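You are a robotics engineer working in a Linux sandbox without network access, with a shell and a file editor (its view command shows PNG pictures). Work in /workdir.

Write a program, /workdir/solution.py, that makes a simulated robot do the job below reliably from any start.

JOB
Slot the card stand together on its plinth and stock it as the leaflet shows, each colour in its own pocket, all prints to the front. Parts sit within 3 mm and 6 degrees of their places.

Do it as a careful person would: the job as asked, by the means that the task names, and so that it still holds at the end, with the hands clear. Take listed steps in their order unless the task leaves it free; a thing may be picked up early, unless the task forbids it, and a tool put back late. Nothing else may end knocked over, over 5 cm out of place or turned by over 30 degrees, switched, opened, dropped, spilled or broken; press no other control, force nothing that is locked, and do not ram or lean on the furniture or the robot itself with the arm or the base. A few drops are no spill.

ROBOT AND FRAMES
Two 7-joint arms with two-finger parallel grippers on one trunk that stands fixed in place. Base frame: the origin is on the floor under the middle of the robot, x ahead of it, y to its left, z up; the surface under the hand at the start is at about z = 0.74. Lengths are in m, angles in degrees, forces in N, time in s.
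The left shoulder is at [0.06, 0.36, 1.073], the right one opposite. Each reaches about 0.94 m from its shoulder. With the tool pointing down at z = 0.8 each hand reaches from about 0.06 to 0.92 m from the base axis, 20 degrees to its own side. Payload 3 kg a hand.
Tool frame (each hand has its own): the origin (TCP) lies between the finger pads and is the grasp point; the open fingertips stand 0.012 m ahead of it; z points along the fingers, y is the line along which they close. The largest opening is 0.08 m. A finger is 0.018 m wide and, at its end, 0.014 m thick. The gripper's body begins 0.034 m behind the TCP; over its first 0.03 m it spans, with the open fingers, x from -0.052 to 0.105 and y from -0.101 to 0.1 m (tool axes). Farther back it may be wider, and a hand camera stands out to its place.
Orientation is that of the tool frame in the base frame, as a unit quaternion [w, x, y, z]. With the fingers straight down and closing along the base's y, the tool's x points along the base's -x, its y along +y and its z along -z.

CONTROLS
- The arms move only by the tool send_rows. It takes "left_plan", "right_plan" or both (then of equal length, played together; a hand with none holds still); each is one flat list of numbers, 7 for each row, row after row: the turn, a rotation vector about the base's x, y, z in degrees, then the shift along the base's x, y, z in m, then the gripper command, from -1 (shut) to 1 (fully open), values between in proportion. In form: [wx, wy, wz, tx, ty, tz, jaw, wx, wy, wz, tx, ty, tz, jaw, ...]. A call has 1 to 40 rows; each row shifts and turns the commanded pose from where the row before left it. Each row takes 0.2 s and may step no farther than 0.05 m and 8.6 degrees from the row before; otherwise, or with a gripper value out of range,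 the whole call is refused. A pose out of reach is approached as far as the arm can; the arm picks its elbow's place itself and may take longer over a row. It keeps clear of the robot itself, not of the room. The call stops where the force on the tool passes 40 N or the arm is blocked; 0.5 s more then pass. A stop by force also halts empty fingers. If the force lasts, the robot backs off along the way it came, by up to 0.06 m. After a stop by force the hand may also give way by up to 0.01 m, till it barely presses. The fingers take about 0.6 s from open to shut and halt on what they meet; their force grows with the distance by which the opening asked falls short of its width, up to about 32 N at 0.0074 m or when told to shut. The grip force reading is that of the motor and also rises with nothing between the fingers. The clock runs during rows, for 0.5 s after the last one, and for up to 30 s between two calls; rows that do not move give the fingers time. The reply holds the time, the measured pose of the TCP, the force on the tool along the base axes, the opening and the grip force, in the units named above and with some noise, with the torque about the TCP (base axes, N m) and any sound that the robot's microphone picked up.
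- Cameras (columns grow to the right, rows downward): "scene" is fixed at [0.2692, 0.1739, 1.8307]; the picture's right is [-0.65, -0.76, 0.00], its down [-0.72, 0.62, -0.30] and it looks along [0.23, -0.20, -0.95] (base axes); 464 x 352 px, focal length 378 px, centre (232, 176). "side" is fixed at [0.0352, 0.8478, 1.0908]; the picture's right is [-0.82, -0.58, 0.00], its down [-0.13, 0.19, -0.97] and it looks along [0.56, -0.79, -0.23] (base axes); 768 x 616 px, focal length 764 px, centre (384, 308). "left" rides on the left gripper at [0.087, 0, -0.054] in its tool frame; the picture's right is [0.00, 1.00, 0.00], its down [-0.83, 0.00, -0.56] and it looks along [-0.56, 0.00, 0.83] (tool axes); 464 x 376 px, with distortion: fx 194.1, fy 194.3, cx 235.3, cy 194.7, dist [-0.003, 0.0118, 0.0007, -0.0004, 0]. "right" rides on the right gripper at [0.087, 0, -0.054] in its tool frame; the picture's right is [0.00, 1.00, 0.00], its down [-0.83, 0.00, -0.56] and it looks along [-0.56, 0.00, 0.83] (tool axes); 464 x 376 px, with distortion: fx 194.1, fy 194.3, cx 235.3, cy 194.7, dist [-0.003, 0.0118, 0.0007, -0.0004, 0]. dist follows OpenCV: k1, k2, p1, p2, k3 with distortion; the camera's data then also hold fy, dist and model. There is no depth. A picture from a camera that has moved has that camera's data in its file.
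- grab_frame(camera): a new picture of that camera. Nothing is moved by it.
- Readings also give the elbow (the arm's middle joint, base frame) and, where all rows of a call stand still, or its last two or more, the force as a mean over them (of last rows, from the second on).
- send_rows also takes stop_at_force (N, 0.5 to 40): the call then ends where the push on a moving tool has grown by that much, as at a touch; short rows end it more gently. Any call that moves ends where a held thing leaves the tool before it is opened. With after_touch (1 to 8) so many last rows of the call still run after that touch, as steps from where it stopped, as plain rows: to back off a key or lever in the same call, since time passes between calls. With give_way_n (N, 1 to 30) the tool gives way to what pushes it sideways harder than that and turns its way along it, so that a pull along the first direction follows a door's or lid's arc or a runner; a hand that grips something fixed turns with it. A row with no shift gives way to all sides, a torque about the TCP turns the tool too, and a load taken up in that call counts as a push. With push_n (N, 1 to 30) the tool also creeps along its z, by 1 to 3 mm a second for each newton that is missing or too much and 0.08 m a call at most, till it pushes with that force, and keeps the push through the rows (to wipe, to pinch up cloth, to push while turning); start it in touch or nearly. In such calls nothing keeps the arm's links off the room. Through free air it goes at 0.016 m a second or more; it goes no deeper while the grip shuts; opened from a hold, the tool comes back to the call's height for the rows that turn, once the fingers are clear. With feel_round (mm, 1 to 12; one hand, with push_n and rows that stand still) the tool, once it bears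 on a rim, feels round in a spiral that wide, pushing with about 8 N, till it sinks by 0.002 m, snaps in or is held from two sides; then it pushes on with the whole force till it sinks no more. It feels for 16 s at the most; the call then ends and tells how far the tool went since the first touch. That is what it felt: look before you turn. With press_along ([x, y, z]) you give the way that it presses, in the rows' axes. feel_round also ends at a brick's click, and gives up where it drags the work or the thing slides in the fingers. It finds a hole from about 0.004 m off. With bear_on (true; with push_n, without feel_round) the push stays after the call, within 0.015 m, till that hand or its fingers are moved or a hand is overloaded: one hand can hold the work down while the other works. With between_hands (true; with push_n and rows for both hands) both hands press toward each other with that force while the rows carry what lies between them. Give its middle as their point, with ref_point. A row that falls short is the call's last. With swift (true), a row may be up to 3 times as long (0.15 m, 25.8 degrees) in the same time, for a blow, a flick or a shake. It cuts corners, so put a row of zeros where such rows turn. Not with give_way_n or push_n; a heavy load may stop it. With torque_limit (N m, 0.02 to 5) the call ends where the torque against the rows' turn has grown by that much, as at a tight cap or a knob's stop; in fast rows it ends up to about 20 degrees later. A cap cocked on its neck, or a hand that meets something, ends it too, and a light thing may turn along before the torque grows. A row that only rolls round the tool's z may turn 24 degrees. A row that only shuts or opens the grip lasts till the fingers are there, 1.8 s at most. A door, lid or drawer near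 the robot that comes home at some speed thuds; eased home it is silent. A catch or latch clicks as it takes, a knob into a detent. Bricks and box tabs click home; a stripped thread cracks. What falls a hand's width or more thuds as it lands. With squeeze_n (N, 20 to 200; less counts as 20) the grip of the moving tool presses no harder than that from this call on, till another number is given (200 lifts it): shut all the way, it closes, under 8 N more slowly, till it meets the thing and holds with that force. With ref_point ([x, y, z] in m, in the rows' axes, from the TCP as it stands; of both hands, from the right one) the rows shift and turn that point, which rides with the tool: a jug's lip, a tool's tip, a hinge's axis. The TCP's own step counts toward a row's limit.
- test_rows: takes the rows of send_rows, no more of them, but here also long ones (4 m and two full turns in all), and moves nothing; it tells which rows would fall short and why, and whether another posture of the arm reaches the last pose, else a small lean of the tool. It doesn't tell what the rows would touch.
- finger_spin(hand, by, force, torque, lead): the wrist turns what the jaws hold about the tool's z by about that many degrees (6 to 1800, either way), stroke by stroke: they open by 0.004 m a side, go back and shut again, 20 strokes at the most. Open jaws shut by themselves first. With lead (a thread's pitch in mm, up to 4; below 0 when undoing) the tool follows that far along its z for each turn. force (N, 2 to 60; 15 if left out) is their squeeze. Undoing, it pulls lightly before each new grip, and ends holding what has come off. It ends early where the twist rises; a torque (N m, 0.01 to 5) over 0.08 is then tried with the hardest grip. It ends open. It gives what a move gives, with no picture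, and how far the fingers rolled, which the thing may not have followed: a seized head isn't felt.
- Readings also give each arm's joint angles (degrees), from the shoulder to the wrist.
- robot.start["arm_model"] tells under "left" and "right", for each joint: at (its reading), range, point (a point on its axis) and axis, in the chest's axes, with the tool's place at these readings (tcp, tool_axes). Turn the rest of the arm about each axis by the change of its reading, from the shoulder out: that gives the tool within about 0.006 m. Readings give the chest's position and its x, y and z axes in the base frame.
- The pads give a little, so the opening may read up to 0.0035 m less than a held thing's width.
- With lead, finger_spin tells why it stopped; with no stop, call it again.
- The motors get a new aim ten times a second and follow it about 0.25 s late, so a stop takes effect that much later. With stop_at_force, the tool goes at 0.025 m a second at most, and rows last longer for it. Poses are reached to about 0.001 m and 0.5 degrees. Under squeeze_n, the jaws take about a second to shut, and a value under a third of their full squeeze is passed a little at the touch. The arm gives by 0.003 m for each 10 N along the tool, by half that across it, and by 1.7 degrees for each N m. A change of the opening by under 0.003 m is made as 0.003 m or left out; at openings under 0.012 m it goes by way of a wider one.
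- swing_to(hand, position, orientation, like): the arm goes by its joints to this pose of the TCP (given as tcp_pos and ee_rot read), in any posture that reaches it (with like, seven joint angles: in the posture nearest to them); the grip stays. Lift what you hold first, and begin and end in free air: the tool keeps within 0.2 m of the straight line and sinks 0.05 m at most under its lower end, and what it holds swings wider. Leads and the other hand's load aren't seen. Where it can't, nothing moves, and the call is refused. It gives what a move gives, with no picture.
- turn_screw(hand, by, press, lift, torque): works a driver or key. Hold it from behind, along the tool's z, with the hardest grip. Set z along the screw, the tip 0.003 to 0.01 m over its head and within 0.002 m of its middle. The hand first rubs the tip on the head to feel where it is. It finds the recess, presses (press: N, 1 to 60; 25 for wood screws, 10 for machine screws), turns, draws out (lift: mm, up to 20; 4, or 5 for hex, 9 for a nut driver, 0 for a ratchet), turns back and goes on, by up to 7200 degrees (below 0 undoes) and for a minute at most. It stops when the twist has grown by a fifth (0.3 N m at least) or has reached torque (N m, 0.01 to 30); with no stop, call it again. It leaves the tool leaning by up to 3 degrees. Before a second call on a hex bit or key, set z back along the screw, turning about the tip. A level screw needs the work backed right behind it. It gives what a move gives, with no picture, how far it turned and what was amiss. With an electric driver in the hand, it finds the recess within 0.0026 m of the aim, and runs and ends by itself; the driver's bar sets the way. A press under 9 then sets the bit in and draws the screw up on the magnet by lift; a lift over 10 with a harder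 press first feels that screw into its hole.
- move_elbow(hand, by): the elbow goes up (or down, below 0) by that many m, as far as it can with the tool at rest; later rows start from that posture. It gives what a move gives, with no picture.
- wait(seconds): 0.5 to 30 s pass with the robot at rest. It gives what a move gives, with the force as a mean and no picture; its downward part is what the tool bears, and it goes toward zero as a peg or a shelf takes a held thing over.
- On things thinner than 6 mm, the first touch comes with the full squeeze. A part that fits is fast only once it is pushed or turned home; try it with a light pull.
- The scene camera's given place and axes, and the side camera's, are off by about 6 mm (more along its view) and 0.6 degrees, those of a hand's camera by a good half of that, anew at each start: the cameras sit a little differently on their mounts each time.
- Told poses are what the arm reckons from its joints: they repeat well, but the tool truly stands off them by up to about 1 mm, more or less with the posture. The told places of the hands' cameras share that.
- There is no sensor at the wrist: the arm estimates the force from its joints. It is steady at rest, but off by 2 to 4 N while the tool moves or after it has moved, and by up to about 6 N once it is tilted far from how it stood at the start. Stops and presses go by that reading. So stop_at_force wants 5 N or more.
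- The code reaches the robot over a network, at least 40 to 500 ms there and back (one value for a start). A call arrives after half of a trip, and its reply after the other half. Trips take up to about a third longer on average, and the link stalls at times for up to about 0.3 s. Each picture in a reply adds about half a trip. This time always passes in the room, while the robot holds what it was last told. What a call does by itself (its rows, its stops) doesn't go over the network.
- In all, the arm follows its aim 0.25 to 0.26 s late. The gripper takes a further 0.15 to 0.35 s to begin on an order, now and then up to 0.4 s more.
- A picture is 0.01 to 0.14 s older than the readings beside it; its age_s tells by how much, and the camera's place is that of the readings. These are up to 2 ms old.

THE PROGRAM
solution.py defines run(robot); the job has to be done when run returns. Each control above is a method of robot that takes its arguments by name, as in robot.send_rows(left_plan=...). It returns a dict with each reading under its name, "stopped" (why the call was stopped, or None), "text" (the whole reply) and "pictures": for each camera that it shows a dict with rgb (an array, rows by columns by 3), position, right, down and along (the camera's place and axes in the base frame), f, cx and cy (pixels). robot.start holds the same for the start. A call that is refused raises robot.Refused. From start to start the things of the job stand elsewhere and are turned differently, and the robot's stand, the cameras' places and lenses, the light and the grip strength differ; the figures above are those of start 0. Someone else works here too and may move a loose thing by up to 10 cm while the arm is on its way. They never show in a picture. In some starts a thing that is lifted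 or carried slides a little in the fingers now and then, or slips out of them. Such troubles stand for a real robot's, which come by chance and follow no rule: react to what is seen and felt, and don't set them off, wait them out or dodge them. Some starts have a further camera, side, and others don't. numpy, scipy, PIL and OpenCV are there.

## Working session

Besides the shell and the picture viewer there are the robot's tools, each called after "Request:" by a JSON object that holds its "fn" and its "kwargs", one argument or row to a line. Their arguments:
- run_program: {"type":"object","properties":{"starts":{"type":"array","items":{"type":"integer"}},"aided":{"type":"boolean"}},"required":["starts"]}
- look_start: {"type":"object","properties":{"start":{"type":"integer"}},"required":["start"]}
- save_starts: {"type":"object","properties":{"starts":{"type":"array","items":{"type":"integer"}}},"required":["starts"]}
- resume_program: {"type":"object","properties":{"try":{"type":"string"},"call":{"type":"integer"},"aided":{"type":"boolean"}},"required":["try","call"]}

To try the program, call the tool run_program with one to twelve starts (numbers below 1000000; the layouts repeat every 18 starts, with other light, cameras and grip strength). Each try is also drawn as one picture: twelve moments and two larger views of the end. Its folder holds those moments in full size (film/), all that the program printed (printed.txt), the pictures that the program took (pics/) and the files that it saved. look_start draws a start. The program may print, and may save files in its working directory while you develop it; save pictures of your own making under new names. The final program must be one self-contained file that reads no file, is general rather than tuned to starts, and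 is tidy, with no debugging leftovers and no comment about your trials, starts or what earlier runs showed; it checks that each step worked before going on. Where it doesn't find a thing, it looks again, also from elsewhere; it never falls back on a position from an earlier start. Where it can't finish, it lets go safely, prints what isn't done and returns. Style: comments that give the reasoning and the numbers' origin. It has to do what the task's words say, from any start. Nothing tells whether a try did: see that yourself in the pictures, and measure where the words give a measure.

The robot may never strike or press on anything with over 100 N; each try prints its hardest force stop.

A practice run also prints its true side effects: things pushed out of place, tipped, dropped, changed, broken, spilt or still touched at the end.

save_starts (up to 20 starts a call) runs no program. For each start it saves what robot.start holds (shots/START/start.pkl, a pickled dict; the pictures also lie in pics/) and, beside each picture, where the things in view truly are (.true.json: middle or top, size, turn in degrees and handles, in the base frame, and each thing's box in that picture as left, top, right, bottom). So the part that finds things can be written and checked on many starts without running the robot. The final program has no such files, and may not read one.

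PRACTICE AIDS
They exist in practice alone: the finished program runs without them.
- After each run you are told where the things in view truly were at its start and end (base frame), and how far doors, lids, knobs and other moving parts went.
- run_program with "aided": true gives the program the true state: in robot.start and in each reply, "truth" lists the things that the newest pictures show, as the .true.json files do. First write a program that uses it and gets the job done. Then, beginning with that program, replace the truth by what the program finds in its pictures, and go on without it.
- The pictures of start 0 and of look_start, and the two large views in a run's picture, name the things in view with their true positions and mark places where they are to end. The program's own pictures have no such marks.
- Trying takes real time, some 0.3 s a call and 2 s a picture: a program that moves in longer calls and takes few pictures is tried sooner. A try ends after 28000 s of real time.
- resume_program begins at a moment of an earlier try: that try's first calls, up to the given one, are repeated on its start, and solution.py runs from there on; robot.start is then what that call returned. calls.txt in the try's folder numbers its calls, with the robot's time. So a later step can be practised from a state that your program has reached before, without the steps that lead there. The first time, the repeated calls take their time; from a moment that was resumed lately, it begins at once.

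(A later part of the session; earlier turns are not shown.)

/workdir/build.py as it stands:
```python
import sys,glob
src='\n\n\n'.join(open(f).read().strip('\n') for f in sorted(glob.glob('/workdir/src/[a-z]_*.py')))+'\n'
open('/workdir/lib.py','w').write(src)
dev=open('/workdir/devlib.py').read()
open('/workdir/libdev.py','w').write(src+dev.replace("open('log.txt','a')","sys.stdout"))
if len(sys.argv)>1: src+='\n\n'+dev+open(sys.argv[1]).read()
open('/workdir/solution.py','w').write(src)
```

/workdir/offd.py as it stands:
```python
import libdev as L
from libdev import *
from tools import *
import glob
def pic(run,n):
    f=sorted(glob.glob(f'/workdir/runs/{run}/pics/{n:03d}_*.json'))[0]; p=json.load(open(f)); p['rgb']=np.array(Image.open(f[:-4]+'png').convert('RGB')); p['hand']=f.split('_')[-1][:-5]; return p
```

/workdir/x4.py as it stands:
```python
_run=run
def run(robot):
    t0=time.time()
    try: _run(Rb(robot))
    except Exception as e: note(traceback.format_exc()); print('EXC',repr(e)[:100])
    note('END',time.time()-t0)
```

```bash
cd /workdir; cat src/a_head.py src/b_parts.py src/c_body.py
```

```text
"""Slots the card stand together on its plinth and stocks it as its leaflet shows."""
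import collections
import contextlib
import copy
import functools
import itertools

import cv2
import numpy as np
from scipy.spatial.transform import Rotation

MM = 0.001
DEG = np.pi / 180
TABLE = 0.74  # height of the table top, from the task
HANDS = ("left", "right")


# ---------------------------------------------------------------- poses (4 x 4 matrices)

def pose(place=(0, 0, 0), axes=None):
    out = np.eye(4)
    out[:3, 3] = place
    if axes is not None:
        out[:3, :3] = axes
    return out


def shift(x=0.0, y=0.0, z=0.0):
    """A shift, in mm."""
    return pose(np.array([x, y, z]) * MM)


def turn(axis, degrees):
    return pose(axes=Rotation.from_euler(axis, degrees, degrees=True).as_matrix())


def inv(T):
    return np.linalg.inv(T)


def put(T, points):
    return np.asarray(points) @ T[:3, :3].T + T[:3, 3]


def from_twist(v):
    """The pose of a shift (m) and a rotation vector (rad); also for a stack of them."""
    v = np.asarray(v, float)
    out = np.zeros(v.shape[:-1] + (4, 4))
    out[..., :3, :3] = Rotation.from_rotvec(v[..., 3:].reshape(-1, 3)).as_matrix().reshape(v.shape[:-1] + (3, 3))
    out[..., :3, 3] = v[..., :3]
    out[..., 3, 3] = 1
    return out


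def to_twist(T):
    return np.r_[T[:3, 3], Rotation.from_matrix(T[:3, :3]).as_rotvec()]


def apart(A, B):
    """Distance (mm) and angle (degrees) between two poses."""
    v = to_twist(inv(A) @ B)
    return np.linalg.norm(v[:3]) / MM, np.linalg.norm(v[3:]) / DEG


def between(A, B, share):
    return A @ from_twist(to_twist(inv(A) @ B) * share)


def heading(T):
    """Direction of the x axis, seen from above, in degrees."""
    return np.arctan2(T[1, 0], T[0, 0]) / DEG


def raised(T, mm):
    return shift(z=mm) @ T


def boxes_mm(rows):
    """Boxes as (n, axis, low/high) in m, from rows [x0, x1, y0, y1, z0, z1] in mm."""
    return np.array(rows, float).reshape(-1, 3, 2) * MM


# ---------------------------------------------------------------- the parts
# Sizes are in mm, measured in close-ups of the hand cameras. In a part's own frame x points
# to the right, y to the rear and z up, as it is to stand in the finished stand.

class Shape:
    """A solid of boxes less cut-outs. `edges` holds, for each sharp edge, its two ends and
    the outward normals of the two faces that meet there."""

    def __init__(self, solid, cut=()):
        solid, cut = boxes_mm(solid), boxes_mm(cut)
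        lines = [np.unique(np.round(np.r_[solid[:, a].ravel(), cut[:, a].ravel()], 8))
                 for a in range(3)]
        middles = np.stack(np.meshgrid(*[(g[1:] + g[:-1]) / 2 for g in lines], indexing="ij"), -1)

        def inside(boxes):
            m = middles[..., None, :]
            return ((m > boxes[:, :, 0]) & (m < boxes[:, :, 1])).all(-1).any(-1)

        full = inside(solid) & ~inside(cut)
        self.hull = solid
        self.boxes = self._merge(full, lines)
        self.edges = self._sharp_edges(full, lines)
        self.low, self.high = solid[:, :, 0].min(0), solid[:, :, 1].max(0)
        self.middle = (self.low + self.high) / 2
        self.corners = self.edges[:, :2].reshape(-1, 3)

    def skin(self, pitch):
        """Points about `pitch` mm apart all over the surface, and their normals times their areas."""
        points, normals = [], []
        for box in self.boxes:
            size = box[:, 1] - box[:, 0]
            counts = np.ceil(size / (pitch * MM)).astype(int)
            for a, side in np.ndindex(3, 2):
                ticks = [box[i, 0] + (np.arange(n) + 0.5) * size[i] / n for i, n in enumerate(counts)]
                ticks[a] = box[a, side]
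                face = np.stack(np.meshgrid(*ticks), -1).reshape(-1, 3)
                points.append(face)
                normals.append(np.tile(np.eye(3)[a] * (2 * side - 1) * size.prod() / size[a] / len(face),
                                       (len(face), 1)))
        points, normals = np.concatenate(points), np.concatenate(normals)
        bare = Solids([(self.boxes, np.eye(4))]).to_points(points + np.sign(normals) * 0.2 * MM).min(1) > 0
        return points[bare], normals[bare]

    @staticmethod
    def _merge(full, lines):
        boxes, left = [], full.copy()
        for first in np.argwhere(full):
            if left[tuple(first)]:
                end = first + 1
                for a in range(3):
                    while end[a] < full.shape[a]:
                        end[a] += 1
                        if not full[tuple(map(slice, first, end))].all():
                            end[a] -= 1
                            break
                left[tuple(map(slice, first, end))] = False
                boxes.append([[lines[a][first[a]], lines[a][end[a]]] for a in range(3)])
        return np.array(boxes)

    @staticmethod
    def _sharp_edges(full, lines):
        # A grid line is an outer edge where just one of the four cells round it is solid.
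        padded, edges = np.pad(full, 1), []
        for a in range(3):
            b, c = (a + 1) % 3, (a + 2) % 3
            cells = padded.transpose(a, b, c)
            for j, k in np.ndindex(len(lines[b]), len(lines[c])):
                last = None
                for i in range(len(lines[a]) - 1):
                    four = cells[i + 1, j:j + 2, k:k + 2]
                    normals = tuple(1 - 2 * np.argwhere(four)[0]) if four.sum() == 1 else None
                    if normals and normals == last:
                        edges[-1][1, a] = lines[a][i + 1]
                    elif normals:
                        edge = np.zeros((4, 3))
                        edge[:2, a] = lines[a][i:i + 2]
                        edge[:2, b], edge[:2, c] = lines[b][j], lines[c][k]
                        edge[2, b], edge[3, c] = normals
                        edges.append(edge)
                    last = normals
        return np.array(edges)


CHEEK_X, CHEEK_Y = 70, 11  # middle of a long slot in the plinth
SIGN_Y = -74               # middle of the short slot
SLOT, SLOT_DEPTH = 2.9, 11  # half the width of every slot and notch; the parts are 5 mm thick
NOTCH_Y = (-54, -18, 18, 54)              # a cheek's notches, front to rear
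NOTCH_FLOOR = (23.3, 23.3, 53.3, 83.3)
STEP_TOP = (37.3, 37.3, 67.3, 97.3, 109.3)  # front post, three steps, rear post
BOARD_HEIGHT = (58, 88, 88, 99.1)
BOARD_NOTCH = 10


def board_shape(height):
    shape = Shape([[-98, 98, -2.5, 2.5, 0, height]],
                  [[x - SLOT, x + SLOT, -2.5, 2.5, 0, BOARD_NOTCH] for x in (-CHEEK_X, CHEEK_X)])
    # The top corners are rounded over 6 mm, so no edge runs into them.
    ends = shape.edges[:, :2]
    corner = (abs(ends[..., 0]) > 97 * MM) & (ends[..., 2] > (height - 1) * MM)
    along = np.sign(ends[:, ::-1] - ends)
    ends += along * corner[..., None] * 6 * MM
    shape.edges = shape.edges[~(corner.all(1) & (along[:, 0, 1] != 0))]
    return shape


PLINTH = Shape([[-100, 100, -89, 89, -16, 0]],
               [[x - SLOT, x + SLOT, CHEEK_Y - 68.4, CHEEK_Y + 68.4, -SLOT_DEPTH, 0]
                for x in (-CHEEK_X, CHEEK_X)]
               + [[-35.4, 35.4, SIGN_Y - SLOT, SIGN_Y + SLOT, -SLOT_DEPTH, 0]])
CHEEK = Shape([[-2.5, 2.5, a, b, 0, top]
               for a, b, top in zip((-68,) + NOTCH_Y, NOTCH_Y + (68,), STEP_TOP)],
              [[-2.5, 2.5, y - SLOT, y + SLOT, floor, 110] for y, floor in zip(NOTCH_Y, NOTCH_FLOOR)])
BOARDS = [board_shape(height) for height in BOARD_HEIGHT]
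SIGN = Shape([[-35, 35, -2.5, 2.5, 0, 44]])
SHELF = Shape([[-90.5, 90.5, -14.7, 14.7, 0, 5], [-2.5, 2.5, -14.7, 14.7, 0, 60],
               [-90.5, -85.5, -14.7, 14.7, 0, 30], [85.5, 90.5, -14.7, 14.7, 0, 30]])
PACK = Shape([[-38, 38, -12, 12, -50, 50]])  # the print is on the face y = -12
RACK = Shape([[-118, 118, -158, 158, 0, 8]])  # holds the flat parts upright between low posts
TRAY = Shape([[-120, 120, -162.5, 162.5, 0, 8]])
# The leaflet's face is y = 0 and leans back by 30 degrees; the box takes in its prop as well.
LEAFLET = Shape([[-211, 211, 0, 90, 0, 300]])
MAP_CELLS = [(x, z) for z in (35, 49, 63) for x in (85, 118)]  # front left ... rear right


# ---------------------------------------------------------------- the robot's body

DOWN = turn("y", 180)  # fingers down, camera toward the robot
# The hand camera in the tool frame, from the task.
CAMERA = pose([0.087, 0, -0.054], np.c_[[0, 1, 0], [-0.8278, 0, -0.5611], [-0.5611, 0, 0.8278]])
# The gripper in the tool frame: spans from the task, split into the palm with its chamfer,
# the flange, the camera and the camera's rod.
PALM = boxes_mm([[-44, 26, -101, 101, -46, -34], [-52, 32, -101, 101, -112, -42],
                 [-65, 65, -70, 70, -160, -112], [72, 106, -20, 20, -86, -41],
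                 [30, 75, -9, 9, -112, -64]])


def finger_boxes(gap):
    """Both fingers at an opening in mm: 18 x 14 mm at the tip, 26 mm thick at the root."""
    g = gap / 2
    one = [[-9, 9, g, g + 14, -8, 12], [-10, 10, g, g + 21, -18, -8], [-11, 11, g + 1, g + 27, -40, -18]]
    return boxes_mm(one + [[a, b, -d, -c, e, f] for a, b, c, d, e, f in one])


class Solids:
    """Oriented boxes in the base frame: middles, axes (columns) and half sizes."""

    def __init__(self, bodies):
        self.middle = np.concatenate([put(T, B.mean(2)) for B, T in bodies])
        self.axes = np.concatenate([np.tile(T[:3, :3], (len(B), 1, 1)) for B, T in bodies])
        self.half = np.concatenate([(B[:, :, 1] - B[:, :, 0]) / 2 for B, _ in bodies])

    @property
    def corners(self):
        signs = np.array(list(np.ndindex(2, 2, 2))) * 2 - 1
        return self.middle[:, None] + np.einsum("mij,mkj->mki", self.axes, signs * self.half[:, None])

    def to_points(self, points):
        """Distance from points (..., 3) to each box."""
        local = np.einsum("...mi,mij->...mj", points[..., None, :] - self.middle, self.axes)
        return np.linalg.norm(np.maximum(abs(local) - self.half, 0), axis=-1)

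    def clearance(self, boxes, poses, far=0.04):
        """For each pose, how far `boxes` stay from these (separating axes; `far` at most)."""
        poses = np.asarray(poses).reshape(-1, 4, 4)
        middles = np.einsum("nij,bj->nbi", poses[:, :3, :3], boxes.mean(2)) + poses[:, None, :3, 3]
        half = (boxes[:, :, 1] - boxes[:, :, 0]) / 2
        n, b, m = np.nonzero(self.to_points(middles) - np.linalg.norm(half, axis=1)[:, None] < far)
        own, other = poses[n, :3, :3].transpose(0, 2, 1), self.axes[m].transpose(0, 2, 1)
        crossed = np.cross(own[:, :, None], other[:, None]).reshape(-1, 9, 3)
        length = np.linalg.norm(crossed, axis=2, keepdims=True)
        lines = np.concatenate([own, other, np.where(length > 1e-4, crossed / (length + 1e-12), own[:, :1])], 1)
        gap = (abs(lines @ (middles[n, b] - self.middle[m])[..., None])
               - abs(lines @ poses[n, :3, :3]) @ half[b, :, None]
               - abs(lines @ self.axes[m]) @ self.half[m, :, None])
        out = np.full(len(poses), far)
        np.minimum.at(out, n, gap.max((1, 2)))
        return out

    def hide(self, points, eye):
        """Which of the points a box hides from the eye."""
        start = np.einsum("nmi,mij->nmj", points[:, None] - self.middle, self.axes)
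        ray = np.einsum("mi,mij->mj", eye - self.middle, self.axes) - start
        ray[abs(ray) < 1e-9] = 1e-9
        a, b = (-self.half - start) / ray, (self.half - start) / ray
        enter, leave = np.minimum(a, b).max(2), np.maximum(a, b).min(2)
        return ((enter < leave) & (leave > 0) & (enter < 1)).any(1)


class Kinematics:
    """One arm after robot.start["arm_model"], for stacks of postures (joint angles in rad)."""

    # Balls that cover the links, as (from joint, to joint, share of the way, bulge, radius).
    # The forearm meets the wrist from the side, and so bulges along the sixth joint's axis.
    BALLS = ([(1, 2, s, 0, 0.075) for s in (0, 0.5, 0.75, 1)] + [(3, 3, 0, 0, 0.085)]
             + [(3, 5, s, 0, 0.08) for s in (0.25, 0.45, 0.65, 0.85, 1)]
             + [(3, 5, 0.75, 0.065, 0.06), (3, 5, 1, 0.085, 0.062)])

    def __init__(self, model, chest):
        self.at = np.array(model["at"]) * DEG
        self.low, self.high = np.array(model["range"]).T * DEG
        self.points = put(chest, model["point"])
        axes = np.array(model["axis"]) @ chest[:3, :3].T
        self.axes = axes / np.linalg.norm(axes, axis=1, keepdims=True)
        self.home = chest @ pose(model["tcp"], Rotation.from_matrix(np.array(model["tool_axes"]).T).as_matrix())
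        self.cross = np.cross(np.eye(3)[None], self.axes[:, None])
        self.side = np.sign(self.points[0, 1])  # 1 for the left arm, -1 for the right

    def chain(self, q):
        """Tool poses, and each joint's point and axis."""
        q = np.atleast_2d(q) - self.at
        R, p = np.tile(np.eye(3), (len(q), 1, 1)), np.zeros((len(q), 3))
        points, axes = [], []
        for j, K in enumerate(self.cross):
            points.append(R @ self.points[j] + p)
            axes.append(R @ self.axes[j])
            angle = q[:, j, None, None]
            R = R @ (np.eye(3) + np.sin(angle) * K + (1 - np.cos(angle)) * (K @ K))
            p = points[-1] - R @ self.points[j]
        tool = np.tile(np.eye(4), (len(q), 1, 1))
        tool[:, :3, :3], tool[:, :3, 3] = R @ self.home[:3, :3], R @ self.home[:3, 3] + p
        return tool, np.stack(points, 1), np.stack(axes, 1)

    def balls(self, q):
        """Middles (n, balls, 3) and radii of the links, from the upper arm to the flange."""
        tool, points, axes = self.chain(q)
        middles = [points[:, a] + (points[:, b] - points[:, a]) * share - self.side * bulge * axes[:, 5]
                   for a, b, share, bulge, _ in self.BALLS]
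        middles += [tool[:, :3, 3] - tool[:, :3, 2] * back for back in (0.17, 0.225)]
        return np.stack(middles, 1), np.array([ball[-1] for ball in self.BALLS] + [0.06, 0.065])

    def solve(self, poses, seed=None):
        """Postures for tool poses, and the room (degrees) each leaves to its joint limits,
        which is below 0 where the pose is out of reach. Without a seed the elbow is up."""
        poses = np.asarray(poses).reshape(-1, 4, 4)
        if seed is None:
            q = np.tile(np.array([0, 15, 0, 120, 0, 45, 0]) * DEG, (len(poses), 1))
            wrist = poses[:, :3, 3] - 0.15 * poses[:, :3, 2] - self.points[0]
            q[:, 0] = -self.side * np.arctan2(wrist[:, 1], wrist[:, 0])
            twist = self.chain(q)[0][:, :3, :3].transpose(0, 2, 1) @ poses[:, :3, :3]
            roll = -self.side * np.arctan2(twist[:, 1, 0] - twist[:, 0, 1], twist[:, 0, 0] + twist[:, 1, 1])
            centre = (self.low[6] + self.high[6]) / 2
            q[:, 6] = (roll - centre + np.pi) % (2 * np.pi) + centre - np.pi
        else:
            q = np.broadcast_to(seed, (len(poses), 7)).copy()
        for step in range(24):
            tool, points, axes = self.chain(q)
            error = np.c_[poses[:, :3, 3] - tool[:, :3, 3], 0.3 * Rotation.from_matrix(
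                poses[:, :3, :3] @ tool[:, :3, :3].transpose(0, 2, 1)).as_rotvec()]
            J = np.concatenate([np.cross(axes, tool[:, None, :3, 3] - points), 0.3 * axes], 2)
            back = J @ np.linalg.inv(J.transpose(0, 2, 1) @ J + 2e-4 * np.eye(6))
            # The spare freedom keeps the elbow up and the joints 25 degrees off their limits.
            wish = np.maximum(self.low + 25 * DEG - q, 0) + np.minimum(self.high - 25 * DEG - q, 0)
            wish[:, 2] -= 0.25 * q[:, 2]
            wish *= step < 18 and seed is None
            move = (back @ (error - np.einsum("nj,njk->nk", wish, J))[..., None])[..., 0] + wish
            move *= np.minimum(1, 0.4 / (abs(move).max(1, keepdims=True) + 1e-9))
            q = np.clip(q + move, self.low, self.high)
        room = np.minimum(q - self.low, self.high - q)
        room[:, 3] = np.minimum(room[:, 3], q[:, 3] - 30 * DEG)  # at 27 degrees the arm is stretched
        return q, np.where(np.linalg.norm(error, axis=1) < MM, room.min(1) / DEG, -1)
```

```bash
cd /workdir; cat src/g_cell.py src/h_plan.py
```

```text
# ---------------------------------------------------------------- moving and looking with both arms

TABLE_BOX = boxes_mm([[200, 2000, -2000, 2000, 0, TABLE / MM]])
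CAMERA_BOX = boxes_mm([[-30, 30] * 3])
OWN_PALM = boxes_mm([[-44, 30, -101, 101, -60, -32]])  # what a hand's camera sees of its palm


def hand_boxes(gap):
    return np.r_[PALM, finger_boxes(gap)]


def back(T, mm):
    """The tool drawn back along its fingers."""
    return T @ shift(z=-mm)


def viewing(point, yaw, tilt, distance, aside=12):
    """The tool pose whose camera has the point `aside` degrees off its axis, clear of the fingers."""
    tool = turn("z", yaw) @ turn("y", tilt) @ DOWN
    sight = (tool @ CAMERA @ turn("x", aside))[:3, 2]
    return pose(point - sight * distance - put(tool, CAMERA[:3, 3])) @ tool


@functools.lru_cache(maxsize=None)
def viewings(distance):
    """Tool poses that look at the origin. From a tilt of 30 degrees on the camera looks away from
    its own hand, and so gets close to things that the other hand is busy with."""
    return np.array([viewing(np.zeros(3), yaw, tilt, distance + more, aside) for yaw in range(-180, 180, 20)
                     for tilt, aside in ((-30, 10), (-15, 12), (0, 12), (15, 12), (30, 22), (45, 24), (57, 24))
                     for more in (0, 0.03, 0.06, 0.1, 0.14, 0.19)])


def in_picture(tools, points):
    """For each tool pose, which points its camera has in view past the open fingers."""
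    local = np.einsum("nji,nmj->nmi", tools[:, :3, :3], points - tools[:, None, :3, 3])
    x, y, z = np.moveaxis(put(inv(CAMERA), local), -1, 0)
    own = Solids([(np.r_[OWN_PALM, finger_boxes(80)], np.eye(4))]).hide(local.reshape(-1, 3), CAMERA[:3, 3])
    return (abs(x) < 1.05 * z) & (abs(y) < 0.85 * z) & ~own.reshape(z.shape)  # the lens less a margin


class Cell:
    """The robot in its scene."""

    def __init__(self, robot):
        self.robot, self.readings, self.scene = robot, dict(robot.start), Scene()
        self.left, self.right = self.arms = [Arm(robot, name, self.readings) for name in HANDS]
        self.unseen = 0  # mm: how tall a thing can be that has not been found yet
        self.fixtures = [(CAMERA_BOX, pose(picture["position"]))
                         for name, picture in robot.start["pictures"].items() if name not in HANDS]
        self.parking = {arm: self._parking(arm) for arm in self.arms}
        self.parked = {arm: arm.model.solve(self.parking[arm])[0][0] for arm in self.arms}

    def _parking(self, arm):
        """Swung out to its own side, as far as the fixed cameras leave room."""
        for swing in (65, 55, 45, 35):
            tool = pose([*arm.model.points[0, :2], 1.1]) @ turn("z", swing * arm.model.side) @ shift(400) @ DOWN
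            if self.room_to_things(arm, arm.model.solve(tool)[0], Solids(self.fixtures))[0] > 30:
                break
        return tool

    def other(self, arm):
        return self.left if arm is self.right else self.right

    def load(self, arm):
        return next((thing for thing in self.scene.things if thing.parent is arm), None)

    def standing(self, *but):
        return [(thing.shape.boxes, thing.T) for thing in self.scene.known(*but) if thing.parent not in self.arms]

    def obstacles(self, *but):
        return Solids([(TABLE_BOX, shift(z=self.unseen))] + self.fixtures + self.standing(*but))

    def room_to_things(self, arm, postures, obstacles):
        """How far (mm) the arm, its hand and its load stay from the obstacles."""
        tools, load = arm.model.chain(postures)[0], self.load(arm)
        balls, radii = arm.model.balls(postures)
        room = np.minimum(obstacles.clearance(hand_boxes(arm.gap if load else 80), tools),
                          (obstacles.to_points(balls).min(2) - radii).min(1))
        return (np.minimum(room, obstacles.clearance(load.shape.hull, tools @ load.local)) if load else room) / MM

    def room_between(self, arm, postures, other_posture, but=None):
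        """How far (mm) the arm in each posture stays from the other arm in one posture, beyond
        the 40 mm that the robot itself insists on. Their loads count, but for one that is to change hands."""
        other, load = self.other(arm), self.load(arm)
        tools, other_tool = arm.model.chain(postures)[0], other.model.chain(other_posture)[0][0]
        balls, radii = arm.model.balls(postures)
        other_balls = other.model.balls(other_posture)[0][0]
        other_hand = Solids([(hand_boxes(80), other_tool)] + [
            (thing.shape.hull, other_tool @ thing.local) for thing in self.scene.known(but) if thing.parent is other])
        seen_from_tool = np.einsum("nji,nbj->nbi", tools[:, :3, :3], other_balls - tools[:, None, :3, 3])
        rooms = [(np.linalg.norm(balls[:, :, None] - other_balls, axis=3) - radii[:, None] - radii).min((1, 2)),
                 (other_hand.to_points(balls).min(2) - radii).min(1),
                 (Solids([(hand_boxes(80), np.eye(4))]).to_points(seen_from_tool).min(2) - radii).min(1),
                 other_hand.clearance(hand_boxes(80), tools, 0.08)]
        if load:
            rooms.append(other_hand.clearance(load.shape.hull, tools @ load.local) + 0.03)
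        return np.min(rooms, 0) / MM - 40

    def _route(self, arm, goal, posture):
        """Up, across by the joints, and down again, as low as is clear: two postures, or None."""
        lifts = np.array([0, 25, 55, 90, 130, 180, 240])
        obstacles, other_posture, ends = self.obstacles(), self.other(arm).joints, []
        for T, seed in ((arm.aim, arm.joints), (goal, posture)):
            postures, reach = arm.model.solve([raised(T, lift) for lift in lifts], seed)
            to_other = self.room_between(arm, postures, other_posture)
            free = (reach > 0) & (to_other > min(0, to_other[0]) - 6) | (lifts == 0)
            ends.append(postures[:np.argmin(np.r_[free, False])])
        for i, j in sorted(np.ndindex(len(ends[0]), len(ends[1])), key=lambda ij: sum(lifts[list(ij)])):
            shares = np.linspace(0, 1, int(abs(ends[0][i] - ends[1][j]).max() / (2 * DEG)) + 5)
            path = ends[0][i] + (ends[1][j] - ends[0][i]) * shares[:, None]
            # The joints lag unevenly at speed, so the way needs more room than its ends.
            tcp = arm.model.chain(path)[0][:, :3, 3]
            away = np.linalg.norm(tcp[:, None] - tcp[[0, -1]], axis=2).min(1) / MM
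            needed = np.minimum(8 + away / 4, 25)
            to_other = self.room_between(arm, path, other_posture)
            if ((self.room_to_things(arm, path, obstacles) > needed).all()
                    and (to_other > np.minimum(needed - 20, to_other[0] - 3 + away / 4)).all()):
                return raised(arm.aim, lifts[i]), path, raised(goal, lifts[j])
        return None

    def _swing(self, arm, path, goal):
        """swing_to keeps to the direct way only if that strays little, so long ways are halved."""
        tools = arm.model.chain(path)[0]
        tcp, half = tools[:, :3, 3], len(path) // 2
        stray = np.linalg.norm(tcp - np.linspace(tcp[0], tcp[-1], len(tcp)), axis=1).max()
        if len(path) > 8 and (stray > 0.12 or tcp[:, 2].min() < tcp[[0, -1], 2].min() - 0.03):
            self._swing(arm, path[:half + 1], tools[half])
            self._swing(arm, path[half:], goal)
        elif not arm.swing(goal, path[-1]):
            # swing_to keeps farther from the other arm's base than rows do.
            arm.line(*tools[3:-1:3], goal, step=40)

    def go(self, arm, goal, posture=None):
        """Through free air to a pose, in a posture near the given one. Says whether there was a way."""
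        postures, reach = arm.model.solve(goal, posture)
        route = reach[0] > 0 and self._route(arm, goal, postures[0])
        if not route:
            return False
        up, path, above = route
        try:
            if apart(arm.aim, up)[0] > 1:
                arm.line(up, step=40)
            self._swing(arm, path, above)
            if apart(above, goal)[0] > 1:
                arm.line(goal, step=40)
        except NoWay:
            return False
        return True

    def go_round(self, arm, goal, posture=None):
        return self.go(arm, goal, posture) or (self.go(arm, self.ready(arm)) and self.go(arm, goal, posture))

    def travel(self, arm, goal, onward=None):
        """Like go, but if need be the other arm makes way, and this one goes by open space.
        The posture is one from which the arm can go straight on to `onward`, and up again."""
        other, onward = self.other(arm), goal if onward is None else onward
        posture = arm.model.solve(onward)[0][0]
        ahead = arm.model.solve([goal, onward, raised(onward, 130)], posture)[0]
        if self.room_between(arm, ahead, other.joints).min() > 15 and self.go(arm, goal, posture):
            return
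        if not (self.is_parked(other) or self.go_round(other, self.parking[other])):
            for each in (arm, other):  # this arm may be what bars the other one's way
                self.go_round(each, self.parking[each])
        if not self.go_round(arm, goal, posture):
            raise NoWay(f"there is no free way for the {arm.name} hand")

    @staticmethod
    def ready(arm):
        return pose([0.45, 0.36 * arm.model.side, 1.1]) @ DOWN

    def is_parked(self, arm):
        return apart(arm.tool, self.parking[arm])[0] < 20

    def park(self, arm):
        if not self.is_parked(arm):
            self.travel(arm, self.parking[arm])

    def shoot(self, arm):
        """A picture from a hand's camera."""
        other, wider = self.other(arm), np.array([-2, 2]) * MM
        balls, radii = other.model.balls(other.joints)
        robot = Solids([(np.r_[OWN_PALM, finger_boxes(arm.gap) + wider], arm.tool),
                        (hand_boxes(other.gap) + 1.5 * wider, other.tool)]
                       + [(np.tile([-0.8 * r, 0.8 * r], (1, 3, 1)), pose(p)) for p, r in zip(balls[0], radii)])
        return View(self.robot.grab_frame(camera=arm.name)["pictures"][arm.name], arm.mount, robot)

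    def viewpoints(self, arm, points, distance, merit=None, beside=()):
        """Tool poses to see the points from, the best first. `merit` rates the directions from
        them to the camera, and `beside` lists postures that the other arm is going to take."""
        middle = points.mean(0)
        tools = pose(middle) @ viewings(distance)
        postures, reach = arm.model.solve(tools)
        obstacles, some = self.obstacles(), np.nonzero(reach > 8)[0]
        if len(some):
            some = some[self.room_to_things(arm, postures[some], obstacles) > 22]
        for posture in [*beside, self.parked[self.other(arm)]]:
            if len(some):
                some = some[self.room_between(arm, postures[some], posture) > 5]
        hiding = Solids(self.standing() + [(hand_boxes(30), self.other(arm).model.chain(posture)[0][0])
                                           for posture in beside[:1]])
        scores = []
        for i, seen in zip(some, in_picture(tools[some], points)):
            sight = put(tools[i], CAMERA[:3, 3]) - middle
            seen &= ~hiding.hide(points, middle + sight)
            effort = abs(postures[i] - arm.joints).max() / np.pi + max(0, 25 - reach[i]) / 50
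            scores.append(2 * seen.mean() - 5 * np.linalg.norm(sight) - 0.4 * effort
                          + (merit(sight / np.linalg.norm(sight)) if merit else 0))
        return tools[some[np.argsort(scores)[::-1]]]

    def look_at(self, arm, points, distance, merit=None, beside=()):
        """A picture of the points. With `beside`, the other arm is busy and stays where it is."""
        for rank, tool in enumerate(self.viewpoints(arm, points, distance, merit, beside)[:40]):
            try:
                if rank == 0 and not len(beside):
                    self.travel(arm, tool)
                elif not (self.go_round if rank % 8 == 7 else self.go)(arm, tool):
                    continue
            except NoWay:
                continue
            if arm.opening < 80 and not self.load(arm):
                arm.jaws(80)
            return self.shoot(arm)
        raise NoWay(f"the {arm.name} camera cannot get a view")

    def look_round(self, arm, points, distance, count, merit=lambda d: 0, beside=()):
        """Several views, from directions as far apart as the arm allows."""
        views, sights = [], []

        def novelty(d):
            return merit(d) + 1.5 * min([np.linalg.norm(d - sight) for sight in sights] + [0.9])

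        for _ in range(count):
            views.append(self.look_at(arm, points, distance, novelty, beside))
            sight = views[-1].eye - points.mean(0)
            sights.append(sight / np.linalg.norm(sight))
        return views


def outline(thing, T=None):
    """Points just off a thing's surface, to judge how much of it a camera would see."""
    points, normals = thing.shape.skin(45)
    return put(thing.T if T is None else T, points + np.sign(normals) * MM)


# ---------------------------------------------------------------- choosing grasps

# The tool in the part's frame, the width held (mm), whether that is a pinch of a flat part's edges,
# and how much wider than usual the fingers have to come (mm).
Grasp = collections.namedtuple("Grasp", "T width cost pinch spare", defaults=(False, 0))
Move = collections.namedtuple("Move", "cost arm grasp goal opening release")
STEEP = np.cos(63 * DEG)  # tilted farther from straight down, the wrist comes near the table


@functools.lru_cache(maxsize=None)
def grasps_for(shape):
    """Ways to hold a part. The fingers close along its x or y axis, and lean about that axis.
    The pads reach 12 mm past the TCP, so a TCP level with an edge still has 12 mm of hold."""
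    top = shape.high[2] / MM
    if shape is CHEEK:  # by the third step, the nearest to its middle that the palm allows
        ways = [("x", 5, (0, 36, STEP_TOP[3] - depth), lean, abs(lean) / 20 - depth / 20)
                for depth in (12, 7) for lean in (0, 15, -15, 30, -30)]
    elif shape is SIGN:  # by its ends, as a hand round its faces would foul the boards
        ways = [("x", 70, (0, 0, top - depth), lean, abs(lean) / 60 - depth / 20)
                for depth in (10, 6, 2) for lean in (0, 15, -15, 25, -25, 30, 35, -35, 45, -45)]
        # Set toward the front, the palm clears the front shelf with less lean.
        ways += [("x", 70, (0, -front, top - 10), lean, lean / 60 + front / 8 - 0.5)
                 for front, lean in ((9, 13), (9, 16), (7, 19))]
    elif shape is SHELF:  # by its divider
        ways = [("x", 5, (0, 0, top - depth), lean, abs(lean) / 60 - depth / 20)
                for depth in (12, 7, 2) for lean in (0, 12, -12, 22, -22, 32, -32)]
    elif shape is PACK:  # by its faces, or else across its 76 mm, which the jaws just clear
        ways = [("y", 24, (x, 0, z), lean, abs(x) / 60 + max(abs(z) - 38, 0) / 25)
                for x in (0, 14, -14, 28, -28) for z in (49.5, 44, 37, 25, 0, -25, -37)
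                for lean in range(-165, 181, 15)]
        ways += [("x", 76, (0, y, z), lean, 1 + abs(y) / 12 + abs(z) / 80)
                 for y in (0, 5, -5, 9, -9, 13, -13, 16, -16) for z in (40, 25, 0, -25, -40)
                 for lean in range(-165, 181, 15)]
    else:
        ways = [("y", 5, (x, 0, top - depth), lean, abs(x) / 25 + abs(lean) / 20 - depth / 20)
                for depth in (11, 7, 4, 1, -1) for x in (0, 30, -30, 60, -60) for lean in (0, 15, -15)]
    grasps = [Grasp(shift(*point) @ turn(axis, lean) @ turn("z", flip + 90 * (axis == "x")) @ DOWN, width, cost)
              for axis, width, point, lean, cost in ways for flip in (0, 180)]
    room = Solids([(shape.boxes, np.eye(4))]).clearance(PALM, [grasp.T for grasp in grasps])
    return [grasp for grasp, mm in zip(grasps, room / MM) if mm > 4]


@functools.lru_cache(maxsize=None)
def pinches_for(shape):
    """Ways to take a flat part that lies: by two of its edges, the fingertips 2 mm short of its
    underside. A hand that is pitched toward the part's top can then stand it up. Each way has a
    frame whose x axis joins the two edges."""
    ways = []
    if shape is SIGN:
        ways = [(shift(0, 0, 22 + pitch / 5), 70, pitch, 0) for pitch in (0, 30, 38, 45, -45)]
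    elif shape is CHEEK:  # between the top riser and the rear edge
        ways = [(shift(0, 44.45, 80) @ turn("z", 90), 47.1, pitch, 0) for pitch in (0, 30, 38, 45)]
    elif shape in BOARDS:
        # Most boards are too tall for the jaws, but one finger's corner catches in a notch by 3 mm
        # while the other bears on the end. The board then turns a little, and the gap shrinks.
        ways = [(turn("z", end) @ shift(89.2, 0, 2.5) @ turn("y", -30), 27.5, 0, 16) for end in (0, 180)]
        ways += [(shift(x, 0, 29) @ turn("y", 90), 58, 0, 0) for x in (86, -86, 50, -50) if shape is BOARDS[0]]
    return [Grasp(T @ turn("z", face) @ shift(y=0.5 - 12 * np.cos(pitch * DEG) - 9 * abs(np.sin(pitch * DEG)))
                  @ turn("x", 90 - pitch) @ turn("z", flip + 90) @ DOWN, width, 3 + spare / 8, True, spare)
            for T, width, pitch, spare in ways for face in (0, 180) for flip in (0, 180)]


def seats():
    """Where the flat parts and the shelves belong, in the plinth's frame and in the leaflet's
    order, and then the six pockets."""
    level = [z - SLOT_DEPTH for z in STEP_TOP[1:4]]
    rows = [CHEEK_Y + (a + b) / 2 for a, b in zip(NOTCH_Y, NOTCH_Y[1:])]
    return ([shift(x, CHEEK_Y, -SLOT_DEPTH) for x in (CHEEK_X, -CHEEK_X)]
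            + [shift(0, CHEEK_Y + y, floor - BOARD_NOTCH - SLOT_DEPTH) for y, floor in zip(NOTCH_Y, NOTCH_FLOOR)]
            + [shift(0, y, z) for y, z in zip(rows, level)] + [shift(0, SIGN_Y, -SLOT_DEPTH)]
            + [shift(x, y, z + 55) for y, z in zip(rows, level) for x in (-44, 44)])
```

```bash
cd /workdir; python build.py x4.py; python smoke.py "[0]" 2>&1 | tail -5
```

```text
0 ok 399 calls [] [] 54
```

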